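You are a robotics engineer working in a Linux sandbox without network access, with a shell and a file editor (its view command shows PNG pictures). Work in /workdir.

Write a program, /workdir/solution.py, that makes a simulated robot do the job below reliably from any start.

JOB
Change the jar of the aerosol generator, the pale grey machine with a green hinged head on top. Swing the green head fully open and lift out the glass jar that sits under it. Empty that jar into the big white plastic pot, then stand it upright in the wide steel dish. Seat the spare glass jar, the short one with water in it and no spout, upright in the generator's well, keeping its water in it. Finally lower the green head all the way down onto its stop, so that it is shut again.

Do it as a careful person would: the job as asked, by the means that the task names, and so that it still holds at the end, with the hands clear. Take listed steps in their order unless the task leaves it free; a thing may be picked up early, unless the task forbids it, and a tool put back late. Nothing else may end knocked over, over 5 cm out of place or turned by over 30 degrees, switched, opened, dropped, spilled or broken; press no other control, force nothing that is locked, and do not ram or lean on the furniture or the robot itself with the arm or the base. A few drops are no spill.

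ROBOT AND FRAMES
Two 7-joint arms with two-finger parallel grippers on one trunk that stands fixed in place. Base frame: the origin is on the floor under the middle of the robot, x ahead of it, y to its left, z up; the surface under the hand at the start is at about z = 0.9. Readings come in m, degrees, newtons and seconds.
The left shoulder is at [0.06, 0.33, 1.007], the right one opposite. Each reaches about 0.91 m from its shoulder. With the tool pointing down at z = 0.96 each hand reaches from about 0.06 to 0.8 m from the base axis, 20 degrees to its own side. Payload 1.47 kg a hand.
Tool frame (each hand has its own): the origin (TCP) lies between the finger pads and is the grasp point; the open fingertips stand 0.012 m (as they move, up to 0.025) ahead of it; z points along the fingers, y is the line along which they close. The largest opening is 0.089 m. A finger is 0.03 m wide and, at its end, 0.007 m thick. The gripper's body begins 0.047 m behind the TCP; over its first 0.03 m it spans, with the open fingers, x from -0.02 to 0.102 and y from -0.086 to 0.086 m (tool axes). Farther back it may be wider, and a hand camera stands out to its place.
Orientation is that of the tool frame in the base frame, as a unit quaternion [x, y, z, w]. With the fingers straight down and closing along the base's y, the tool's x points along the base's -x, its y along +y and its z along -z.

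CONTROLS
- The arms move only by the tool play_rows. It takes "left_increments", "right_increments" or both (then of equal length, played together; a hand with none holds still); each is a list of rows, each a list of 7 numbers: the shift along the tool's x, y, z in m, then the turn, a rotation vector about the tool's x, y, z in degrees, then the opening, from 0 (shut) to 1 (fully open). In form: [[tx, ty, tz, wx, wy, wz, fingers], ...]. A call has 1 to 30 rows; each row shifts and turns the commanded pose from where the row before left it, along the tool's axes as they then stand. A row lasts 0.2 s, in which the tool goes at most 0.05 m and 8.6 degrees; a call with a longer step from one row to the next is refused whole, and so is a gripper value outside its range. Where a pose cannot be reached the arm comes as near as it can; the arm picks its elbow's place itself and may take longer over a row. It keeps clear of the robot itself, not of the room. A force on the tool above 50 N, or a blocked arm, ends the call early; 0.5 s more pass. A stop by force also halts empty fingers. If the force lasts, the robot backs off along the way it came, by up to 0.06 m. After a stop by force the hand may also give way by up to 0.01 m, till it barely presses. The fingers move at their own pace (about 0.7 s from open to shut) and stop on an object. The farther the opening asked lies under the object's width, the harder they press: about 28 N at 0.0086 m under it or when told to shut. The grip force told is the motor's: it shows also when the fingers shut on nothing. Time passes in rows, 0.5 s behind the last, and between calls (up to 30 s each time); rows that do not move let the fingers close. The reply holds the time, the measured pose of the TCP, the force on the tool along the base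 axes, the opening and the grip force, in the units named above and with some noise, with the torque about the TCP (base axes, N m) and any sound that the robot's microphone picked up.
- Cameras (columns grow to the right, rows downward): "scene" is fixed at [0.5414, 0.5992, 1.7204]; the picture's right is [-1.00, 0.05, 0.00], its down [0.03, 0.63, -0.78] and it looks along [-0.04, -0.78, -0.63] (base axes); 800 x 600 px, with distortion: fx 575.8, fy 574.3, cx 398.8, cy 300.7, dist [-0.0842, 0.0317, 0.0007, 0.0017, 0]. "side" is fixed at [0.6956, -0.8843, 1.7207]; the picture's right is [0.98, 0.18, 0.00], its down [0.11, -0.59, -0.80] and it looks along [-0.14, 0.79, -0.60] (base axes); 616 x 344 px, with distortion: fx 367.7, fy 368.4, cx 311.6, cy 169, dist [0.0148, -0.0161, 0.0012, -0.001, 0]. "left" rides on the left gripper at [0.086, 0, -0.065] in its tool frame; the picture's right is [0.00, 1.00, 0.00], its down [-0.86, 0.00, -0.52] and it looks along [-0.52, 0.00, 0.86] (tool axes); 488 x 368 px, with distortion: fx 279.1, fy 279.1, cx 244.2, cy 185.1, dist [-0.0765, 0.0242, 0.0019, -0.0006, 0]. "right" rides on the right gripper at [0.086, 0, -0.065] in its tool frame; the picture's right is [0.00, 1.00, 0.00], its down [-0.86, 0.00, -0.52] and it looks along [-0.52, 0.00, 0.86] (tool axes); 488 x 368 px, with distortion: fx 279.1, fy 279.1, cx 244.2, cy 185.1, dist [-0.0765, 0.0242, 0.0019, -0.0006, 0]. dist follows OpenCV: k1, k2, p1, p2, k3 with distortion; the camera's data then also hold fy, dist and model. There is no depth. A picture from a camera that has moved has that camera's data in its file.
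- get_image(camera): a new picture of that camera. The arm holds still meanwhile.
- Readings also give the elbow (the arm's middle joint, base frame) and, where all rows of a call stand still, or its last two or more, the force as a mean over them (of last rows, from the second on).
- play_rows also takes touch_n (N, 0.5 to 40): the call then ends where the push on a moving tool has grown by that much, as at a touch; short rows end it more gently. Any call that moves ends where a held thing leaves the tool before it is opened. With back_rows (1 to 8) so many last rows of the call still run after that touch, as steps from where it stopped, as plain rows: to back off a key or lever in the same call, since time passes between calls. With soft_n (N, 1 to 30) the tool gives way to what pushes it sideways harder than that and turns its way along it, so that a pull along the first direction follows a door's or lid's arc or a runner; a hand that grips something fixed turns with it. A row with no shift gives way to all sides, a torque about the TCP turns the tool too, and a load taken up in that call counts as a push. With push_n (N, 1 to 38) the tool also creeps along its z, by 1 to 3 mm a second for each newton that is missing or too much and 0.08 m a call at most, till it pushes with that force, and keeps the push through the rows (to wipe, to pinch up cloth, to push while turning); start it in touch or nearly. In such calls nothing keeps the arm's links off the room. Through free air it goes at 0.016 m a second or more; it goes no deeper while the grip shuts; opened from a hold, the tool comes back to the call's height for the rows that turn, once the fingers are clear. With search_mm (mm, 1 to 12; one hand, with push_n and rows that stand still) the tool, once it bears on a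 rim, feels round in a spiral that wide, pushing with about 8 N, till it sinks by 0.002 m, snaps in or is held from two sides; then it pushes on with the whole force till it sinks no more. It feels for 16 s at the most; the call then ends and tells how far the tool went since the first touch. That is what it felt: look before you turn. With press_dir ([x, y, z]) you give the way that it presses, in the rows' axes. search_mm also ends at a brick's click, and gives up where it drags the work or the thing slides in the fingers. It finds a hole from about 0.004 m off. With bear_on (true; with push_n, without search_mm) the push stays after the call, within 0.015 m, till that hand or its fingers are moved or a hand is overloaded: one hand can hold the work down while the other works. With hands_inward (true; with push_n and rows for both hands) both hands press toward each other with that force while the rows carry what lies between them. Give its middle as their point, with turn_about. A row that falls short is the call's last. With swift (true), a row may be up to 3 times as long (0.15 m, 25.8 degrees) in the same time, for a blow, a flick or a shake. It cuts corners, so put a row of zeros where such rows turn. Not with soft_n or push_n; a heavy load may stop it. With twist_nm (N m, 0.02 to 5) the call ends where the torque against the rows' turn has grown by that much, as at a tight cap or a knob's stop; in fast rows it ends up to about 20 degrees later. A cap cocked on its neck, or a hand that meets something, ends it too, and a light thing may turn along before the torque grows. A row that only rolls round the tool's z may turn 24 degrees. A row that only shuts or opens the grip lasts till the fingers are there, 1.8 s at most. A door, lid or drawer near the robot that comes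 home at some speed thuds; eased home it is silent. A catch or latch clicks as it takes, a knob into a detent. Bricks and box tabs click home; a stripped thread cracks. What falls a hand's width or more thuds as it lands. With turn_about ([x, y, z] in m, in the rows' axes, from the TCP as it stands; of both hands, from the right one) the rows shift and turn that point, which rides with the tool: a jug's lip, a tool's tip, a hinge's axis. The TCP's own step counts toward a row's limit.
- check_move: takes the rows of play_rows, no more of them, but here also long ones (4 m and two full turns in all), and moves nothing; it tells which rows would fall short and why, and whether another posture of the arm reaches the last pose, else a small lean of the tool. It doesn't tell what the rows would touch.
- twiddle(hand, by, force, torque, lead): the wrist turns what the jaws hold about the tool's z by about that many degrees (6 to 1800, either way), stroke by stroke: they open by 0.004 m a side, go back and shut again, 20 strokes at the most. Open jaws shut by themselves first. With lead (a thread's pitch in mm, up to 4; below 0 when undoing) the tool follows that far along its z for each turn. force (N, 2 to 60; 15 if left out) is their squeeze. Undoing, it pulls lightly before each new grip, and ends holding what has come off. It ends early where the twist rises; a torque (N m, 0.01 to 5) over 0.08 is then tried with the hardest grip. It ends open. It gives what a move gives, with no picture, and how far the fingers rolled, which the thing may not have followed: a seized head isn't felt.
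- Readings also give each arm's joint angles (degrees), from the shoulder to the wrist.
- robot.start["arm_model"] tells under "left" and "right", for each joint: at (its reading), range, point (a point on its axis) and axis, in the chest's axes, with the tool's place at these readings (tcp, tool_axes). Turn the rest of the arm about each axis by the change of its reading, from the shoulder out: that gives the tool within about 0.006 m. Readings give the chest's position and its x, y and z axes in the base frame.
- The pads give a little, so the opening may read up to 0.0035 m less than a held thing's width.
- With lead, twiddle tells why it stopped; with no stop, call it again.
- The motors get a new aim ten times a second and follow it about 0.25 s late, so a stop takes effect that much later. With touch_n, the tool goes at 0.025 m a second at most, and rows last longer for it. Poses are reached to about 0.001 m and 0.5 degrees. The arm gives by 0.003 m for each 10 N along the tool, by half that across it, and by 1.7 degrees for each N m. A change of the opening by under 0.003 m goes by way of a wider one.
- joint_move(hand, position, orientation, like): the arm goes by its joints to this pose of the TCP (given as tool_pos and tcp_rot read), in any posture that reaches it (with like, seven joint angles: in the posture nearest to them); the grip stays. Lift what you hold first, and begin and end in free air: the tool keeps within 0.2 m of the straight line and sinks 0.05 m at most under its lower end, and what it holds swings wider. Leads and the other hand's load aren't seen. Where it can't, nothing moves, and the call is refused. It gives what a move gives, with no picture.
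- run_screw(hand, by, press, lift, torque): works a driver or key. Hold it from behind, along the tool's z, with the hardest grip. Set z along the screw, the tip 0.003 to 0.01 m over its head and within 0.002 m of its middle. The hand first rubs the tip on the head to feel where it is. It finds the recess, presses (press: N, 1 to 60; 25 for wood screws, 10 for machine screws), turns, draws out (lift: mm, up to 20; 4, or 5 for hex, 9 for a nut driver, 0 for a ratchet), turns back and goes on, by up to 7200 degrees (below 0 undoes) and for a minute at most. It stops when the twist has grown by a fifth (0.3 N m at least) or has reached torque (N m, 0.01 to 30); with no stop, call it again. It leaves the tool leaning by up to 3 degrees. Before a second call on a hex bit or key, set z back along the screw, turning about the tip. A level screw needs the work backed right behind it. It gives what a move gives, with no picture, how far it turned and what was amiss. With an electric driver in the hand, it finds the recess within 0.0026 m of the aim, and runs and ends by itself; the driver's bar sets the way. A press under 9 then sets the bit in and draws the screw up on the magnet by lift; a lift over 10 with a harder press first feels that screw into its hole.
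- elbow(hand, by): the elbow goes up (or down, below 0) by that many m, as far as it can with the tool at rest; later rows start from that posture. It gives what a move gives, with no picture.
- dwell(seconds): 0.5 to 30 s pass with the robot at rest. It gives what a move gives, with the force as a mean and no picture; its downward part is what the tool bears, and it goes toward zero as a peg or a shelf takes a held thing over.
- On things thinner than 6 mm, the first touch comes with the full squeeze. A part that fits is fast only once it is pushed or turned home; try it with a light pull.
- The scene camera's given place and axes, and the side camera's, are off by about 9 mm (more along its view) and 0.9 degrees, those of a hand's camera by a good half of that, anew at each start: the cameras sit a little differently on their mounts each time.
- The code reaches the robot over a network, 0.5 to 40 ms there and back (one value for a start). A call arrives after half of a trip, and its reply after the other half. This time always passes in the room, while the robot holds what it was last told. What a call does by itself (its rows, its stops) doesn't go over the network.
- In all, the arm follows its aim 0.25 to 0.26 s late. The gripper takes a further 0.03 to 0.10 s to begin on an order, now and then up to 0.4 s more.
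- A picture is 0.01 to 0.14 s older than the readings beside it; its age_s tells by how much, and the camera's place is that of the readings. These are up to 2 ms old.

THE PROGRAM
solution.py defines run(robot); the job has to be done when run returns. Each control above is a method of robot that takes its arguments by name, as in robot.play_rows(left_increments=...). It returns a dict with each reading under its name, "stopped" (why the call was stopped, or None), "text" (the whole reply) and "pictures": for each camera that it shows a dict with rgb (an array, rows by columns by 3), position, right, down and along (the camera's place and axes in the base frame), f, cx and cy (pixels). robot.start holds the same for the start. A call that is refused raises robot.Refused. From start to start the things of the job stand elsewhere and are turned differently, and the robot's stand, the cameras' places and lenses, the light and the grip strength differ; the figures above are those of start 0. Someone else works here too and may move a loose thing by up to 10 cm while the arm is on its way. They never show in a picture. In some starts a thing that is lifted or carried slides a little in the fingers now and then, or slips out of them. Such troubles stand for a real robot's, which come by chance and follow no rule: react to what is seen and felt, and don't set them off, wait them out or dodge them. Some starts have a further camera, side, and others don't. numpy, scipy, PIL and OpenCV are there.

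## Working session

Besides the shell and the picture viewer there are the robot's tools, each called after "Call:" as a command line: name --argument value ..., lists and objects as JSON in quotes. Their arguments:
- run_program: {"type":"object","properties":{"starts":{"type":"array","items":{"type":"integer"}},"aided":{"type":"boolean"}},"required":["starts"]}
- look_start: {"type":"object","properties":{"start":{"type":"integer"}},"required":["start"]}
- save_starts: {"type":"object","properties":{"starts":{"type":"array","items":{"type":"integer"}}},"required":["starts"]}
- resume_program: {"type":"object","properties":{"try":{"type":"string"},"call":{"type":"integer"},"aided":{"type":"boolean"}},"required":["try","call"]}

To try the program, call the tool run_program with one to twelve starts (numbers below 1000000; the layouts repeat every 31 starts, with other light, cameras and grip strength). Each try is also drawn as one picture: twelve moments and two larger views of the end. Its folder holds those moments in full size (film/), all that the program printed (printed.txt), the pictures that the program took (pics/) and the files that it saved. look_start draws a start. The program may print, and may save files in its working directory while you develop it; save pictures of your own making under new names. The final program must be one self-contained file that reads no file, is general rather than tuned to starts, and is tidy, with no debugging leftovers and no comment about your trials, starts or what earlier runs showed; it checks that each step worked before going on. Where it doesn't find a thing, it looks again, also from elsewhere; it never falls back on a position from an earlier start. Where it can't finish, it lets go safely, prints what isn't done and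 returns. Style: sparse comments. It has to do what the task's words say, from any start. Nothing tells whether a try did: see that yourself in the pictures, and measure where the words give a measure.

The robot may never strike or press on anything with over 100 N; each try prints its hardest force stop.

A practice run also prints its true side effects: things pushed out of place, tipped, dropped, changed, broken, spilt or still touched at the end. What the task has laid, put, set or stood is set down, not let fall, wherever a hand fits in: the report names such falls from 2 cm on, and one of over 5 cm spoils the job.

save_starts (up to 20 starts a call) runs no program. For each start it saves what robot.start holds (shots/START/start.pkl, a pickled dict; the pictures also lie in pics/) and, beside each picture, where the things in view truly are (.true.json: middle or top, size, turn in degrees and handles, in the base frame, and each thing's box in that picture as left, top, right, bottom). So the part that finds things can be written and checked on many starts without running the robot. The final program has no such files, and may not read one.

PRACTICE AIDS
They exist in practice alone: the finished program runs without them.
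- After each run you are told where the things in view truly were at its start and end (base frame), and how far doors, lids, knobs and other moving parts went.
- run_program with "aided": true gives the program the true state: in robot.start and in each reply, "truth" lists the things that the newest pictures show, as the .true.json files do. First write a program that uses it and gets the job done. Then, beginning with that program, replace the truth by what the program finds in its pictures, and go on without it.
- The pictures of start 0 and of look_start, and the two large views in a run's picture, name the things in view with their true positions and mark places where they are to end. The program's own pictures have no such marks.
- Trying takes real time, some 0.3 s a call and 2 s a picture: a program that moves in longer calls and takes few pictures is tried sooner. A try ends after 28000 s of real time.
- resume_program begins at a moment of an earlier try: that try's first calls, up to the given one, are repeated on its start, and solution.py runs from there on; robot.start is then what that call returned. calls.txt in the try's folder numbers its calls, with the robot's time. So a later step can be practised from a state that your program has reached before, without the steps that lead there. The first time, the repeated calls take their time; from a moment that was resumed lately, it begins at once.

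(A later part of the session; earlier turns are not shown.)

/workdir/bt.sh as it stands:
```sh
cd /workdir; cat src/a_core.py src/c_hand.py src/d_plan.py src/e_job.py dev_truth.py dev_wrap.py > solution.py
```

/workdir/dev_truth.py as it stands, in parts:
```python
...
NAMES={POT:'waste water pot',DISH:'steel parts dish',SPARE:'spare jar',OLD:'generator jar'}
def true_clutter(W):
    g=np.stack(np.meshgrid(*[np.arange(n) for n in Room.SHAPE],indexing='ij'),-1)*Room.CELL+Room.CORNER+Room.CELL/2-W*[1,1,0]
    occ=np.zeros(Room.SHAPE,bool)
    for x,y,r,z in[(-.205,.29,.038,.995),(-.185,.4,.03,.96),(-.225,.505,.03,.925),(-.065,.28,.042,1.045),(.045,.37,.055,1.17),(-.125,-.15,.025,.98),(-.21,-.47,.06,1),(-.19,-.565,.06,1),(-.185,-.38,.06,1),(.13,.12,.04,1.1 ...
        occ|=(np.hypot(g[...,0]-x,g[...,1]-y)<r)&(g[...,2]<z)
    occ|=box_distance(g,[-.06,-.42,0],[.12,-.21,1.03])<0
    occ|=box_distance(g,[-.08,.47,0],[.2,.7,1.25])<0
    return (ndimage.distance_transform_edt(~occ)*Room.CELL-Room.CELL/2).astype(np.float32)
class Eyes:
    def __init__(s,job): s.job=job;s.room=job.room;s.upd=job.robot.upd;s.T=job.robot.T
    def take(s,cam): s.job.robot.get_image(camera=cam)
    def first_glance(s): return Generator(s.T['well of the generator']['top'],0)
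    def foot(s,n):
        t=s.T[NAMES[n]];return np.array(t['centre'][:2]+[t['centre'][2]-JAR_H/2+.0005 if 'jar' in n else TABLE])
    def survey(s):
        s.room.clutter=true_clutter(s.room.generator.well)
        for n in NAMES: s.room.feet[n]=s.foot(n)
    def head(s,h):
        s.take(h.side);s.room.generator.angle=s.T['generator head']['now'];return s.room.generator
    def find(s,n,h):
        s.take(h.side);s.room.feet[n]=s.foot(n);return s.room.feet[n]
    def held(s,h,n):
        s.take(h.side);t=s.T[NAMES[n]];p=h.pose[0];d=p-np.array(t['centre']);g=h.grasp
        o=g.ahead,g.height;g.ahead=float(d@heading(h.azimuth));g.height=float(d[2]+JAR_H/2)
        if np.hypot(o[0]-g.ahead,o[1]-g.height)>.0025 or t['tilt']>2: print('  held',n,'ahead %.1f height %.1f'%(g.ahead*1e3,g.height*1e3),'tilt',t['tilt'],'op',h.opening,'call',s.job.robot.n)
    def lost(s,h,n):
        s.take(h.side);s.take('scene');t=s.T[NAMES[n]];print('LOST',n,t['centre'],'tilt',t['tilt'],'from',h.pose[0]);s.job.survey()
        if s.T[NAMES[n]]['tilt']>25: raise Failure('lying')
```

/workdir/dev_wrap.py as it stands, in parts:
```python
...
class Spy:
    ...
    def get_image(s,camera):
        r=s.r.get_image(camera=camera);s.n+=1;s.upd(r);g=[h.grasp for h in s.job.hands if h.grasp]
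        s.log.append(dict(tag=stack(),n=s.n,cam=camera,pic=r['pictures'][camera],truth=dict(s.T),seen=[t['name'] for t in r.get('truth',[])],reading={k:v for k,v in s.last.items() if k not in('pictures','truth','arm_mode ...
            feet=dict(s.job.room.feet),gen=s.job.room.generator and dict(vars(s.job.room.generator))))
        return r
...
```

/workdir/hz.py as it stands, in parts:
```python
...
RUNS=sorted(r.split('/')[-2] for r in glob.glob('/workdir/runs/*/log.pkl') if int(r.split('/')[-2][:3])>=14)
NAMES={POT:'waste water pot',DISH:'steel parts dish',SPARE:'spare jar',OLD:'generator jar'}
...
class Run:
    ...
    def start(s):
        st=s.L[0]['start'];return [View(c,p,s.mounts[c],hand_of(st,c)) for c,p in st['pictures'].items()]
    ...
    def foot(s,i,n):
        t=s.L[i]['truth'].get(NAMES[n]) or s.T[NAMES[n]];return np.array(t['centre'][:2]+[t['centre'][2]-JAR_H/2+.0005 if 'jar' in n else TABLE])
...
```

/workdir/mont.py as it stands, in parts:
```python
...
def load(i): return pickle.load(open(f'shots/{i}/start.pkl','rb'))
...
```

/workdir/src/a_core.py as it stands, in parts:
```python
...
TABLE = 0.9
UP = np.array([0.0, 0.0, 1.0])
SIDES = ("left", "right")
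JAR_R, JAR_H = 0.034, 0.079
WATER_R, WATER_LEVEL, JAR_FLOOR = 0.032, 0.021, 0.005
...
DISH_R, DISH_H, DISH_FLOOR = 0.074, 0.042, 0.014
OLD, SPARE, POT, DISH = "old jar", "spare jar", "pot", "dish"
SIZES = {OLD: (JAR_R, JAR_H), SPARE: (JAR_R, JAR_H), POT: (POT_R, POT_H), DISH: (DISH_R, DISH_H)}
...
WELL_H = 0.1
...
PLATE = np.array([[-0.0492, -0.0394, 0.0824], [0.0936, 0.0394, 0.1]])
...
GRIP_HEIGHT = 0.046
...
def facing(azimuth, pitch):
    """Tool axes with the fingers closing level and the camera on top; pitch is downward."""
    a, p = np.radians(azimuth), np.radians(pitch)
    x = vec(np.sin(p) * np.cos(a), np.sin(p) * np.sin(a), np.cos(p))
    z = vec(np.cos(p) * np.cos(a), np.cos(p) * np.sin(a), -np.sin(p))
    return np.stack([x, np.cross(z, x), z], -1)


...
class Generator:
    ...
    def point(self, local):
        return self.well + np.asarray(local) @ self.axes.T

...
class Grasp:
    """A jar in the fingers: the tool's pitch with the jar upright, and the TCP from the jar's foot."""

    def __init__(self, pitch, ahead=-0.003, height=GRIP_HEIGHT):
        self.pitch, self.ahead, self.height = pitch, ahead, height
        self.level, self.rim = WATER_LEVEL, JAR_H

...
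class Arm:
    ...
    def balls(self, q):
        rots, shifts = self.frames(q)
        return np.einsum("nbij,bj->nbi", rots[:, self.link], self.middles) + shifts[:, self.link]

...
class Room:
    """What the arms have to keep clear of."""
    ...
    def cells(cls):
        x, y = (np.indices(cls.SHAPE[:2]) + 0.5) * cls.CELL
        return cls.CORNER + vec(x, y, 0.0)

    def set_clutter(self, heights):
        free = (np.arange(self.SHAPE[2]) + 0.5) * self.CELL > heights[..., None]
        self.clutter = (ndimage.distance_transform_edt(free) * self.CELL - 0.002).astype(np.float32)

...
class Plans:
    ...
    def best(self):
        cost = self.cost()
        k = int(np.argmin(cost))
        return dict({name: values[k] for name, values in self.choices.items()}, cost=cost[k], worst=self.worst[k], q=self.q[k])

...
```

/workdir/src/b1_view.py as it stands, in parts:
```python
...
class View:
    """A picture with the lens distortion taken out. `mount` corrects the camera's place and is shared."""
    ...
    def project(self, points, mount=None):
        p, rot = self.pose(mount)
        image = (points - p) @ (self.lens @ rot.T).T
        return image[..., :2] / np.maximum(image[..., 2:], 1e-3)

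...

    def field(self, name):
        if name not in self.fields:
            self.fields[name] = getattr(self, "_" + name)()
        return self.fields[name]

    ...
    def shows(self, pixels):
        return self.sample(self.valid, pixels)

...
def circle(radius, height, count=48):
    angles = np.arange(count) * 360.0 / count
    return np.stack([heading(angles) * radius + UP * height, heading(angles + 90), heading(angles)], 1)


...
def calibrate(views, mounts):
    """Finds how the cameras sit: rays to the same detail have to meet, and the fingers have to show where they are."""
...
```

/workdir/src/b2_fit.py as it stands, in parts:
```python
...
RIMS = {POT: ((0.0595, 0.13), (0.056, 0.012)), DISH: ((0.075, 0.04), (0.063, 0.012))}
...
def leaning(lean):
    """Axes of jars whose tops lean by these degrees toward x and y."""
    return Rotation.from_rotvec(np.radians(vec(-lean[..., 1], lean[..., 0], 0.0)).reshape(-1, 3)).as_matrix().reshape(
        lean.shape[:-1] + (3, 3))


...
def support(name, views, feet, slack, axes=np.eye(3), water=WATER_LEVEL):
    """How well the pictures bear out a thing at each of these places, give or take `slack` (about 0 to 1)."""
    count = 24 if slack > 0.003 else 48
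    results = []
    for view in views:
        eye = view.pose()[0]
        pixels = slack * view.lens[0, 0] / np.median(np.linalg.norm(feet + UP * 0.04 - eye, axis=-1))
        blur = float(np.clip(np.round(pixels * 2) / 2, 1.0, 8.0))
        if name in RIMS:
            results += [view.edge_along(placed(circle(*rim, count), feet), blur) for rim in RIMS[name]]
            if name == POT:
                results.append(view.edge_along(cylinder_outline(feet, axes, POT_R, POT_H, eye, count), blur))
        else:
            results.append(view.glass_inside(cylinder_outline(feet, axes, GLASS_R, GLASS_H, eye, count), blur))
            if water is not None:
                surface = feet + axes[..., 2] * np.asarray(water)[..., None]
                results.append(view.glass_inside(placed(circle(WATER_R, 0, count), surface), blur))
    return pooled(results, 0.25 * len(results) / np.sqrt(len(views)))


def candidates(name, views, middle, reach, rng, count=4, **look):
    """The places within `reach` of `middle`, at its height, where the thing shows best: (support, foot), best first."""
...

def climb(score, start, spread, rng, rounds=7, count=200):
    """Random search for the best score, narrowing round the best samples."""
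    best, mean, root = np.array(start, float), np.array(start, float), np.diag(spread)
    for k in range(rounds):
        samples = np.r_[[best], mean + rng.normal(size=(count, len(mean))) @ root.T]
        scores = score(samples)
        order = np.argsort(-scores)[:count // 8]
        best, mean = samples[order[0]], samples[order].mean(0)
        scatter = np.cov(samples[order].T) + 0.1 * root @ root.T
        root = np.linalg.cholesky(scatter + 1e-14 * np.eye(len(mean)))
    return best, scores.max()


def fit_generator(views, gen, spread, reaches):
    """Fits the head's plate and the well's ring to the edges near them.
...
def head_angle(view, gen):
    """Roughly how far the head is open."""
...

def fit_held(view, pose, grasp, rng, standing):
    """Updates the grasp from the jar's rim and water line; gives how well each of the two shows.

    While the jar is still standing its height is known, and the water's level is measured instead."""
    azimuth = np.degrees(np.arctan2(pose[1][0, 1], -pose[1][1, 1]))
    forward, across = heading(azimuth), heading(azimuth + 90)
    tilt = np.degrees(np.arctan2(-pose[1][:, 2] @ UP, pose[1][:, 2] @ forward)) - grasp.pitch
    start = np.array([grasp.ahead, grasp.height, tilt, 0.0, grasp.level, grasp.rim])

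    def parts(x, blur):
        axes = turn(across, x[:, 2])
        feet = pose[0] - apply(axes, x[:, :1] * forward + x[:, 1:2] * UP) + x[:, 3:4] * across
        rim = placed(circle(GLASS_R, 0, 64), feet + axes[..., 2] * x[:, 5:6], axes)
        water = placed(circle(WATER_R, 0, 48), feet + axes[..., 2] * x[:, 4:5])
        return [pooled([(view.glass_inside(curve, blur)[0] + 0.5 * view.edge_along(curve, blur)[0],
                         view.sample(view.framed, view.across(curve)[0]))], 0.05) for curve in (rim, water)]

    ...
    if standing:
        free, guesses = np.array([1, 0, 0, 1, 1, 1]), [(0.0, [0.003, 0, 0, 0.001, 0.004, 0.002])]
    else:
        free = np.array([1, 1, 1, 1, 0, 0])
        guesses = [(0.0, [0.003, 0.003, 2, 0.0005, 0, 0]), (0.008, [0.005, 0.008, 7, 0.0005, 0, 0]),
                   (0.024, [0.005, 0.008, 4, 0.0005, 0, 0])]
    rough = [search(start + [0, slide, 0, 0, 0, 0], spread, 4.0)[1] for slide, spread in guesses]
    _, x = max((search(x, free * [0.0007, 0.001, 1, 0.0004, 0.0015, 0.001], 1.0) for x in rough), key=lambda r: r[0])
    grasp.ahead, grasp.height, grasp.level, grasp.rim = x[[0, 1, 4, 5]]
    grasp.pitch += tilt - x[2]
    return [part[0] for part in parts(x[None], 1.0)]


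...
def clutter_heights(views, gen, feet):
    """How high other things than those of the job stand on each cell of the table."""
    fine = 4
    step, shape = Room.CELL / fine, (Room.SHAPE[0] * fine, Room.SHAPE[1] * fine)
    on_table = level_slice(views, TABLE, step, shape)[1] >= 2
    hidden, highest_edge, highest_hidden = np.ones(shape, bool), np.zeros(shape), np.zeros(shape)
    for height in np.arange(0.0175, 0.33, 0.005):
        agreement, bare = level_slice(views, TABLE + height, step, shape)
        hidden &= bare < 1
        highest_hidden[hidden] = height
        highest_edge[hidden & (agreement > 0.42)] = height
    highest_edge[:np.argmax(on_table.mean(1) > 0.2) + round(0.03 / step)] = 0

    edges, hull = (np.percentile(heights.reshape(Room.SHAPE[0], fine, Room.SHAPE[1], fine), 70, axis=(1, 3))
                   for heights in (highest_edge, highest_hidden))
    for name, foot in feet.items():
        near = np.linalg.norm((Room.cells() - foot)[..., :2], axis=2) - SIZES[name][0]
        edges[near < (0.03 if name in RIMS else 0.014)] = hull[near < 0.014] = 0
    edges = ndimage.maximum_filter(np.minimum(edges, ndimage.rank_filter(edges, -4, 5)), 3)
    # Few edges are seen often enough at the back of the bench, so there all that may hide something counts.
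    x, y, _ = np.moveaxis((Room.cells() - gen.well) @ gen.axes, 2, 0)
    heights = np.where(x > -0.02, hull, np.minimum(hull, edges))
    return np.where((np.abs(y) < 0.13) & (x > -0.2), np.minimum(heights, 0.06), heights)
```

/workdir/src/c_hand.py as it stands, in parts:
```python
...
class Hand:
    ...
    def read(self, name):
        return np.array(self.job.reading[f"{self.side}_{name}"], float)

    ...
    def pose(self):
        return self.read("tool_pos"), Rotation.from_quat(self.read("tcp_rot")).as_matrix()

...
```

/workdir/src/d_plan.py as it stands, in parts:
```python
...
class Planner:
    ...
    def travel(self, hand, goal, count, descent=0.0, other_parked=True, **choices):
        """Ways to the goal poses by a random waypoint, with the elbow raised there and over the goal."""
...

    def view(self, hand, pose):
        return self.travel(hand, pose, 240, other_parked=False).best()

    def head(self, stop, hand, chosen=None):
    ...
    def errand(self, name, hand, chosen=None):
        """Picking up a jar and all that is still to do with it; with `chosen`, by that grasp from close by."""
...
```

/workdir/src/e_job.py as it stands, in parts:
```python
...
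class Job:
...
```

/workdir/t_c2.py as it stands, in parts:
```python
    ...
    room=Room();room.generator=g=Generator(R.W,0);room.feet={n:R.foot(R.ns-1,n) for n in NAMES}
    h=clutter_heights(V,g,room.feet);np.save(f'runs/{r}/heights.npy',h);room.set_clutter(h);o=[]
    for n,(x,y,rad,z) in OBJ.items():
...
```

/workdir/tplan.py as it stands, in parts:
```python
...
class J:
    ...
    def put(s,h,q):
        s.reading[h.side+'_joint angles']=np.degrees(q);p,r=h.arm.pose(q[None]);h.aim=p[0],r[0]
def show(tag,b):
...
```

View /workdir/view/t.png

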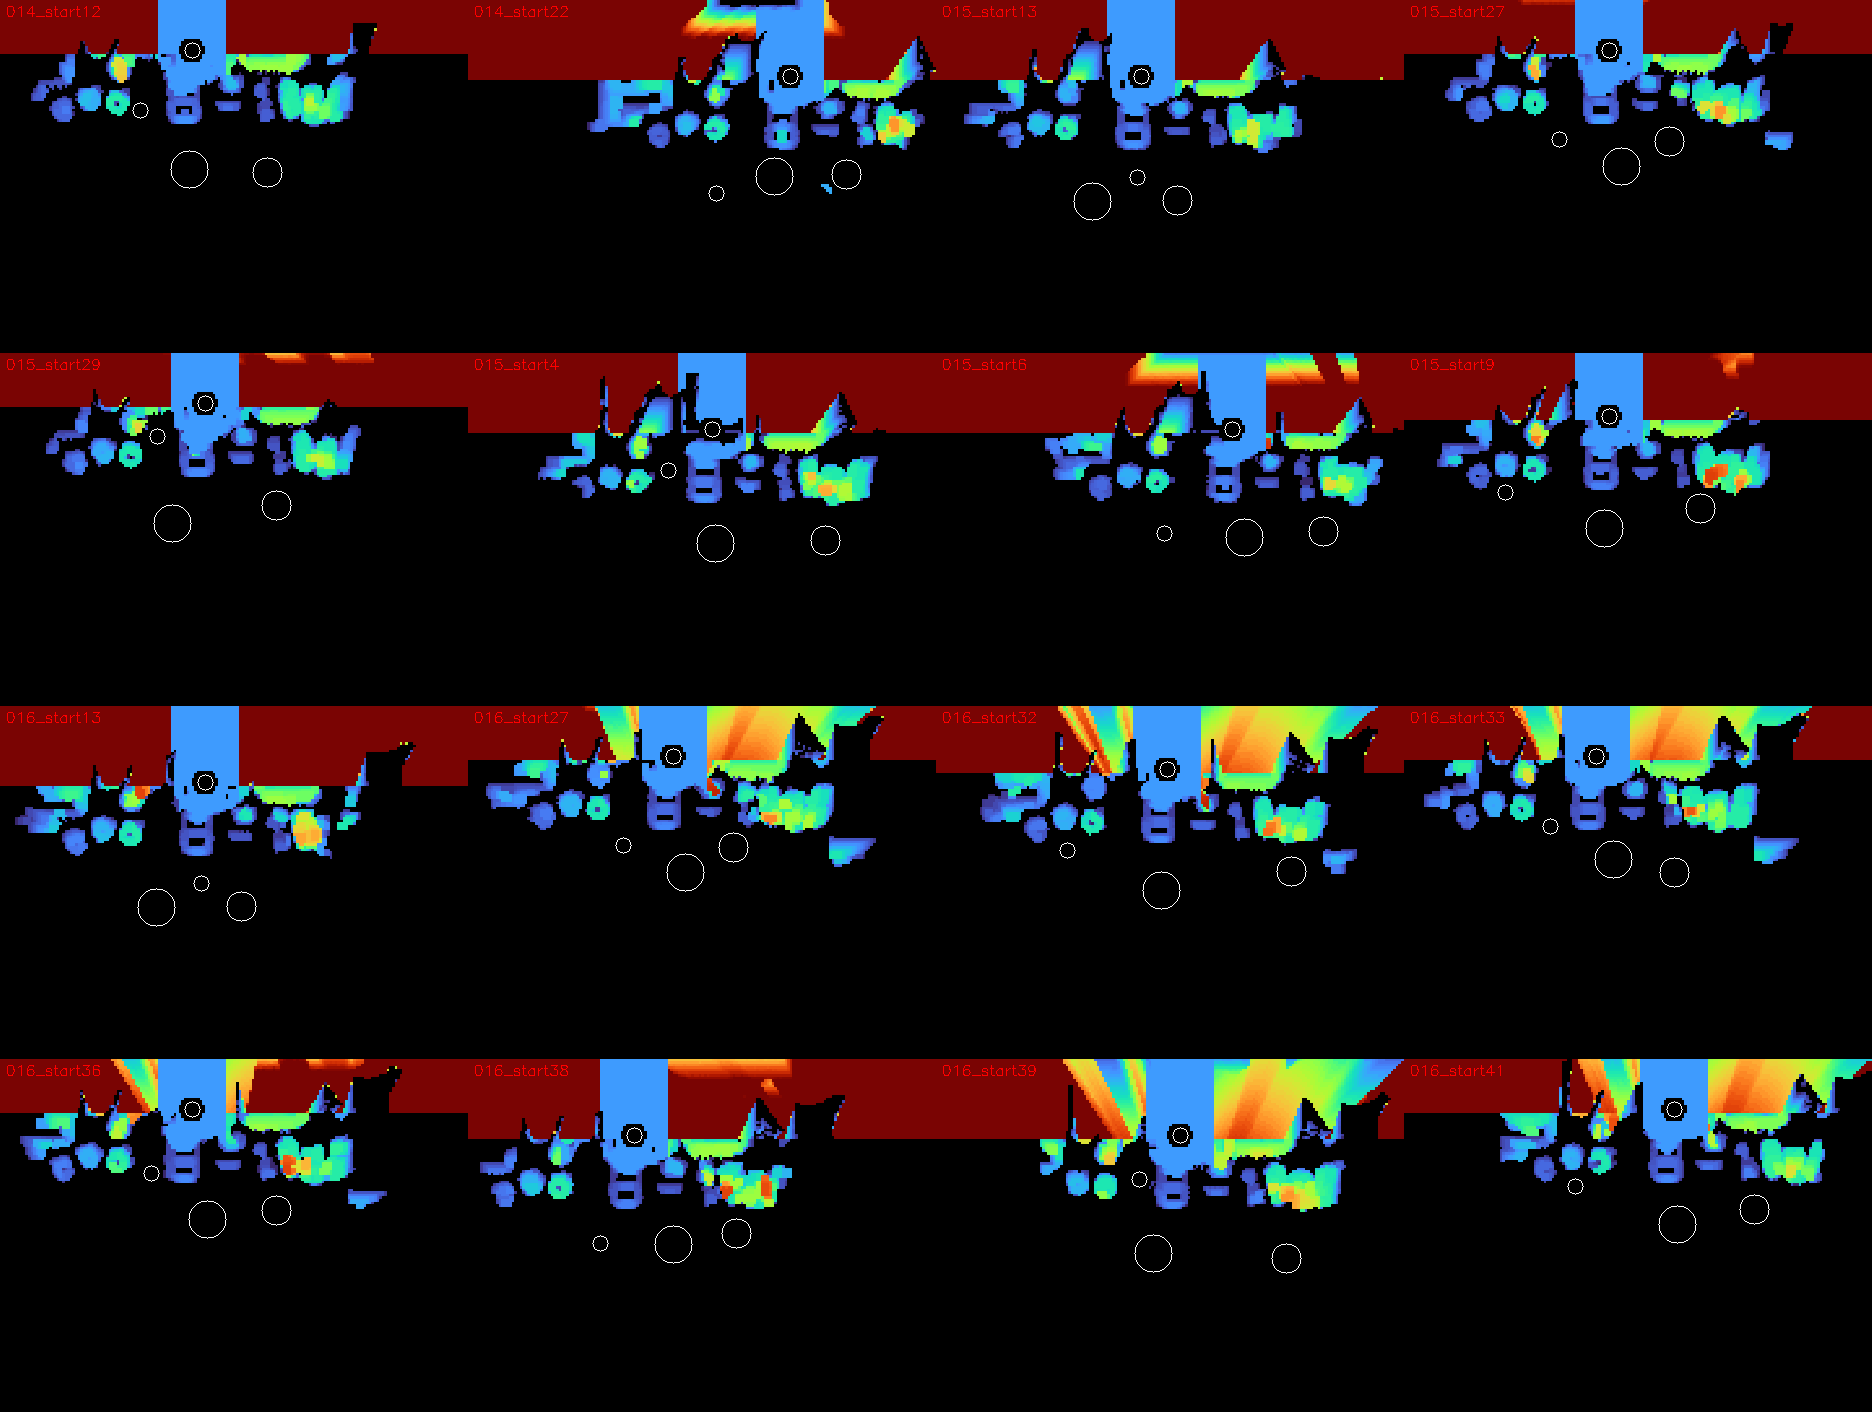

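```bash
cd /workdir && sed -i 's/agreement > 0.42)/agreement > 0.42 + max(height - 0.13, 0) * 1.5)/' src/b2_fit.py && python t_c2.py > /tmp/c2.txt; cat > t_pl.py <<'EOF'
from hz import *
exec(open('src/c_hand.py').read()+open('src/d_plan.py').read()+open('src/e_job.py').read())
src=open('dev_truth.py').read();exec(src[src.index('def true_clutter'):src.index('class Eyes')])
class Eyes:
    def __init__(s,j): pass
class Rb: pass
for r in sys.argv[1:] or RUNS:
    R=Run(r);rb=Rb();rb.start=R.L[0]['start'];j=Job(rb);j.reading=dict(rb.start);room=j.room;room.generator=g=Generator(R.W,0);o=[]
    for h in j.hands:
        j.reading[h.side+'_joint angles']=np.degrees(h.PARKED);p,rot=h.arm.pose(h.PARKED[None]);h.aim=p[0],rot[0];h.parked=True
    hands=[h for h in j.hands if np.linalg.norm((R.W-h.arm.shoulder)[:2])<.86]
    for mode in(0,1):
        room.feet={n:R.foot(R.ns-1,n) for n in NAMES};g.angle=0;j.emptied=False
        if mode: room.set_clutter(np.load(f'runs/{r}/heights.npy'))
        else: room.clutter=true_clutter(R.W)
        c=[min(j.planner.head(100,h)['cost'] for h in hands)];g.angle=100
        c.append(min(j.planner.errand(OLD,h)['cost'] for h in hands));room.feet[OLD]=room.feet[DISH]+UP*.014
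        c.append(min(j.planner.errand(SPARE,h)['cost'] for h in hands));o.append(np.round(c,1))
    print(r[4:],*o,flush=True)
EOF
(python t_pl.py $(ls runs | grep -E '^01[45]') > /tmp/p1.txt & python t_pl.py $(ls runs | grep -E '^016') > /tmp/p2.txt; wait); cat /tmp/p1.txt /tmp/p2.txt; cut -c1-40 /tmp/c2.txt | tr '\n' ';'
```

```text
start12 [0.2 0.2 0.1] [0.2 0.2 0.1]
start22 [0.1 0.2 0.2] [0.1 0.2 0.2]
start13 [1.3 0.6 0.3] [1.4 0.6 0.4]
start27 [0.2 0.2 0.1] [0.2 0.2 0.1]
start29 [0.2 0.3 0.2] [0.2 0.3 1.5]
start4 [0.1 0.3 0.2] [0.1 2.1 0.4]
start6 [0.2 0.2 0.1] [0.2 0.2 0.1]
start9 [0.2 0.3 0.1] [0.2 0.3 0.1]
start13 [1.3 0.6 0.3] [1.4 0.6 0.4]
start27 [0.2 0.2 0.1] [0.2 0.2 0.1]
start32 [0.1 0.8 0.1] [0.1 1.  0.1]
start33 [0.2 0.2 0.1] [0.2 0.2 0.1]
start36 [0.2 0.2 0.1] [0.2 0.2 0.2]
start38 [0.2 0.2 0.1] [0.2 0.2 0.1]
start39 [0.1 0.3 0.2] [0.1 0.3 0.2]
start41 [0.2 0.2 0.6] [0.2 0.2 0.6]
start12 bea 1 sal 3 fla 11 sta 11 f1 0 f;start22 bea 8 sal 2 fla 22 sta 11 f1 0 f;start13 bea 1 sal 0 fla 67 sta 11 f1 0 f;start27 bea 1 sal 0 fla 33 sta 11 f1 -1 ;start29 bea 1 sal 3 fla 63 sta 11 f1 0 f;start4 bea 5 sal 1 fla 55 sta 6 f1 -2 f2;start6 bea 1 sal 0 fla 8 sta 11 f1 0 f2 ;start9 bea 1 sal 2 fla -2 sta 11 f1 0 f2;start13 bea 1 sal 0 fla 59 sta 0 f1 -2 f;start27 bea 1 sal 0 fla 67 sta 11 f1 -2 ;start32 bea 1 sal 0 fla 67 sta 11 f1 0 f;start33 bea 5 sal 0 fla 33 sta 11 f1 -2 ;start36 bea 1 sal 0 fla 43 sta 4 f1 -2 f;start38 bea 9 sal 0 fla 34 sta 11 f1 0 f;start39 bea 1 sal 2 fla 8 sta 4 f1 0 f2 ;start41 bea 21 sal 2 fla 55 sta 0 f1 -2 ;
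```

```bash
cd /workdir; cat runs/016_start33/calls.txt | sed -n '1,5p;150,175p' | cut -c1-150; ls runs/016_start33
```

```text
1 4.1 s play_rows
2 5.9 s elbow
3 11.4 s play_rows
4 12.2 s elbow
5 18.3 s play_rows
150 253.6 s get_image
151 256.1 s play_rows
152 256.1 s get_image
153 257.6 s play_rows
154 258.5 s play_rows
155 261.1 s play_rows
156 262.7 s play_rows
157 267.2 s play_rows
158 269.3 s play_rows
159 271.0 s play_rows
160 271.9 s play_rows
161 273.4 s play_rows
162 274.3 s play_rows
163 276.1 s play_rows
164 277.0 s play_rows
165 281.7 s play_rows
166 282.7 s dwell
167 284.2 s play_rows
168 285.9 s play_rows
169 287.6 s play_rows
170 287.6 s get_image
171 291.6 s play_rows
172 292.4 s elbow
173 295.1 s play_rows
174 296.4 s elbow
calls.txt
film
film.png
heights.npy
log.pkl
mounts.pkl
pics
printed.txt
solution.py
```

```bash
cd /workdir
python - <<'EOF'
s=open('src/b2_fit.py').read()
a=s.index("    # Few edges are seen often")
s=s[:a]+'''    # Thin things show few edges toward the back of the bench, so there all that may hide something counts.
    x, y, _ = np.moveaxis((Room.cells() - gen.well) @ gen.axes, 2, 0)
    heights = np.minimum(hull, np.maximum(edges, np.interp(x, [-0.12, -0.09, -0.03, 0.0], [0, 0.15, 0.15, 0.33])))
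    return np.where((np.abs(y) < 0.16) & (x > -0.2), np.minimum(heights, 0.085), heights)
'''
# leaning jars: feet stay those of an upright jar with the same middle
s=s.replace('''    count = 24 if slack > 0.003 else 48
    results = []
''','''    count = 24 if slack > 0.003 else 48
    feet = feet + (UP - axes[..., 2]) * GRIP_HEIGHT
    results = []
''')
s=s.replace('''def climb(score, start''','''def fit_leaning(name, views, foot, rng, water):
    """A jar near `foot` that may stand tilted on something: (support, foot, axes)."""
    x = np.r_[foot, 0.0, 0.0]
    for slack, spread in ((0.003, [0.005, 0.005, 0.005, 8, 8]), (0.001, [0.0015, 0.0015, 0.0015, 2, 2])):
        x, score = climb(lambda s: support(name, views, s[:, :3], slack, leaning(s[:, 3:]), water), x, spread, rng)
    return score, x[:3], leaning(x[3:])


def climb(score, start''')
s=s.replace('''def fit_held(view, pose, grasp, rng, standing):
    """Updates the grasp from the jar's rim and water line; gives how well each of the two shows.
''','''def fit_held(view, pose, grasp, rng, standing):
    """The grasp as the jar's rim and water line show it, and how well each of the two shows.
''')
s=s.replace('''    grasp.ahead, grasp.height, grasp.level, grasp.rim = x[[0, 1, 4, 5]]
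    grasp.pitch += tilt - x[2]
    return [part[0] for part in parts(x[None], 1.0)]''','''    return Grasp(grasp.pitch + tilt - x[2], *x[[0, 1, 4, 5]]), *(part[0] for part in parts(x[None], 1.0))''')
open('src/b2_fit.py','w').write(s)

s=open('src/a_core.py').read()
s=s.replace('''    def __init__(self, pitch, ahead=-0.003, height=GRIP_HEIGHT):
        self.pitch, self.ahead, self.height = pitch, ahead, height
        self.level, self.rim = WATER_LEVEL, JAR_H''','''    def __init__(self, pitch, ahead=-0.003, height=GRIP_HEIGHT, level=WATER_LEVEL, rim=JAR_H):
        self.pitch, self.ahead, self.height, self.level, self.rim = pitch, ahead, height, level, rim''')
open('src/a_core.py','w').write(s)

s=open('src/b1_view.py').read()
s=s.replace('''    def field(self, name):''','''    def mask_balls(self, balls):
        p, rot = self.pose()
        for ball, pixel, depth in zip(balls, self.project(balls[:, :3]), (balls[:, :3] - p) @ rot[:, 2]):
            if depth > 0.15:
                cv2.circle(self.valid, pixel.astype(int).tolist(), int(self.lens[0, 0] * ball[3] / depth), 0, -1)

    def field(self, name):''')
open('src/b1_view.py','w').write(s)
EOF
cat > src/b3_eyes.py <<'EOF'


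# ---------------------------------------------------------------- looking

class Eyes:
    SURE = {POT: 0.24, DISH: 0.3, OLD: 0.35, SPARE: 0.35}

    def __init__(self, job):
        self.job, self.room, self.rng = job, job.room, job.rng
        pictures = job.robot.start["pictures"]
        self.mounts = {camera: np.zeros(6) for camera in pictures}
        self.fixed = [camera for camera in pictures if camera not in SIDES]
        self.start_views = [self.view(camera, picture) for camera, picture in pictures.items()]
        self.calibrated = False
        self.axes = dict.fromkeys(SIZES, np.eye(3))

    def view(self, camera, picture):
        hands = {hand.side: (hand.pose, hand.opening) for hand in self.job.hands}
        view = View(camera, picture, self.mounts[camera], hands.get(camera))
        for hand in self.job.hands:
            view.mask_balls(hand.balls())
        return view

    def take(self, camera):
        return self.view(camera, self.job.robot.get_image(camera=camera)["pictures"][camera])

    def take_fixed(self):
        return [self.take(camera) for camera in self.fixed]

    def water(self, name):
        return None if name == OLD and self.job.emptied else WATER_LEVEL

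    def spot_generator(self, views):
        middle, fit = max(map(spot_head, views), key=lambda spot: spot[1])
        if fit > 0.35:
            self.room.generator = Generator([middle[0] - PLATE[:, 0].mean(), middle[1], TABLE + WELL_H], 0.0)
        return fit > 0.35

    def locate_generator(self, views):
        middles = [middle for middle, fit in map(spot_head, views) if fit > 0.4]
        if not middles:
            return False
        gen = self.room.generator
        gen.well[:2] = np.median(middles, 0) - [PLATE[:, 0].mean(), 0]
        gen, (on_head, _) = fit_generator(views, gen, np.array([0.02, 0.02, 0.001, 5, 3]), (8, 4, 2.5, 2))
        if on_head > 60:
            self.room.generator, self.room.feet[OLD] = gen, gen.well
        return on_head > 60

    def survey(self, views, jar):
        """Finds the pot, the dish, one jar and the clutter in pictures from all round; tells whether all showed."""
        if not self.calibrated:
            calibrate(views + self.start_views, self.mounts)
            views = views + [view for view in self.start_views if view.hand]
            self.calibrated = self.locate_generator(views)
        if not (self.calibrated and self.search(POT, views) and self.search(DISH, views) and self.search_jar(jar, views)):
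            return False
        self.room.set_clutter(clutter_heights(views, self.room.generator, self.room.feet))
        return True

    def on_table(self, name, views):
        middle = self.room.generator.point([-0.29, 0, -WELL_H])
        return candidates(name, views, middle, (0.32, 0.66), self.rng, 5, water=self.water(name))

    def search(self, name, views):
        score, foot = self.on_table(name, views)[0]
        if score > self.SURE[name]:
            self.room.feet[name] = foot
        return score > self.SURE[name]

    def search_jar(self, name, views):
        feet, water = self.room.feet, self.water(name)
        found = self.on_table(name, views)
        for place, reach in ((self.room.generator.well, 0.004), (feet[DISH] + UP * DISH_FLOOR, 0.04)):
            found += candidates(name, views, place, (reach, reach), self.rng, 1, water=water)
        other = feet.get(OLD if name == SPARE else SPARE)
        found = [(score, foot, np.eye(3)) for score, foot in found if other is None or np.linalg.norm(foot - other) > 0.05]
        score, foot, axes = max(found, key=lambda item: item[0])
        if score < 1.3 * self.SURE[name]:
            score, foot, axes = max((fit_leaning(name, views, foot, self.rng, water) for _, foot, _ in found),
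                                    key=lambda item: item[0])
        standing = score > self.SURE[name] and axes[2, 2] > np.cos(np.radians(25))
        if standing:
            feet[name], self.axes[name] = foot, axes
        return standing

    def find(self, name, hand):
        """Where a thing is now, near where it was; None if it doesn't show there."""
        before = self.room.feet[name]
        views = [self.take(hand.side)] + (self.take_fixed() if name in RIMS else [])
        (stayed, here), (moved, there) = (
            candidates(name, views, before, (reach, reach), self.rng, count, axes=self.axes[name], water=self.water(name))[0]
            for reach, count in ((0.004, 1), (0.12, 4)))
        if moved > max(self.SURE[name], stayed + 0.08):
            here = there
        elif stayed < 0.6 * self.SURE[name]:
            return None
        self.room.feet[name] = here
        return here

    def head(self, hand):
        view, gen = self.take(hand.side), self.room.generator
        angle = head_angle(view, gen)
        fits = [fit_generator([view], Generator(gen.well, gen.yaw, angle + off), np.array([0.0015, 0.0015, 0.0007, 0.4, 3]),
                              (5, 2.5, 2)) for off in (0, -4, 4)]
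        gen, (on_head, _) = max(fits, key=lambda fit: fit[1][0])
        if on_head < 15:
            return None
        self.room.generator = gen
        return gen

    def well(self, hand):
        gen, (_, on_ring) = fit_generator([self.take(hand.side)], self.room.generator,
                                          np.array([0.002, 0.002, 0.0003, 0.3, 0.1]), (5, 2.5, 2))
        if on_ring > 25:
            self.room.generator = gen
        return self.room.generator.well

    def held(self, hand, standing=False):
        """Sees how the jar sits in the fingers; tells whether its water line still shows."""
        for _ in range(2):
            grasp, rim, water = fit_held(self.take(hand.side), hand.pose, hand.grasp, self.rng, standing)
            if rim > 0.3:
                hand.grasp = grasp
                break
        return water > 0.5
EOF
python - <<'EOF'
s=open('/workdir/src/d_plan.py').read()
s=s.replace('''    def view(self, hand, pose):
        return self.travel(hand, pose, 240, other_parked=False).best()
''','''    def view(self, hand, place, azimuth, pitch):
        count = 300
        off = self.rng.normal(size=(count, 4)) * self.rng.uniform(0, 1, (count, 1))
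        pose = place + off[:, :3] * [0.04, 0.04, 0.02], facing(azimuth + off[:, 3] * 12, pitch)
        plans = self.travel(hand, pose, count, other_parked=False, off=np.linalg.norm(off, axis=1))
        plans.extra += 0.5 * plans["off"]
        return plans.best()
''')
open('/workdir/src/d_plan.py','w').write(s)
EOF
```

```text
(no output)
```

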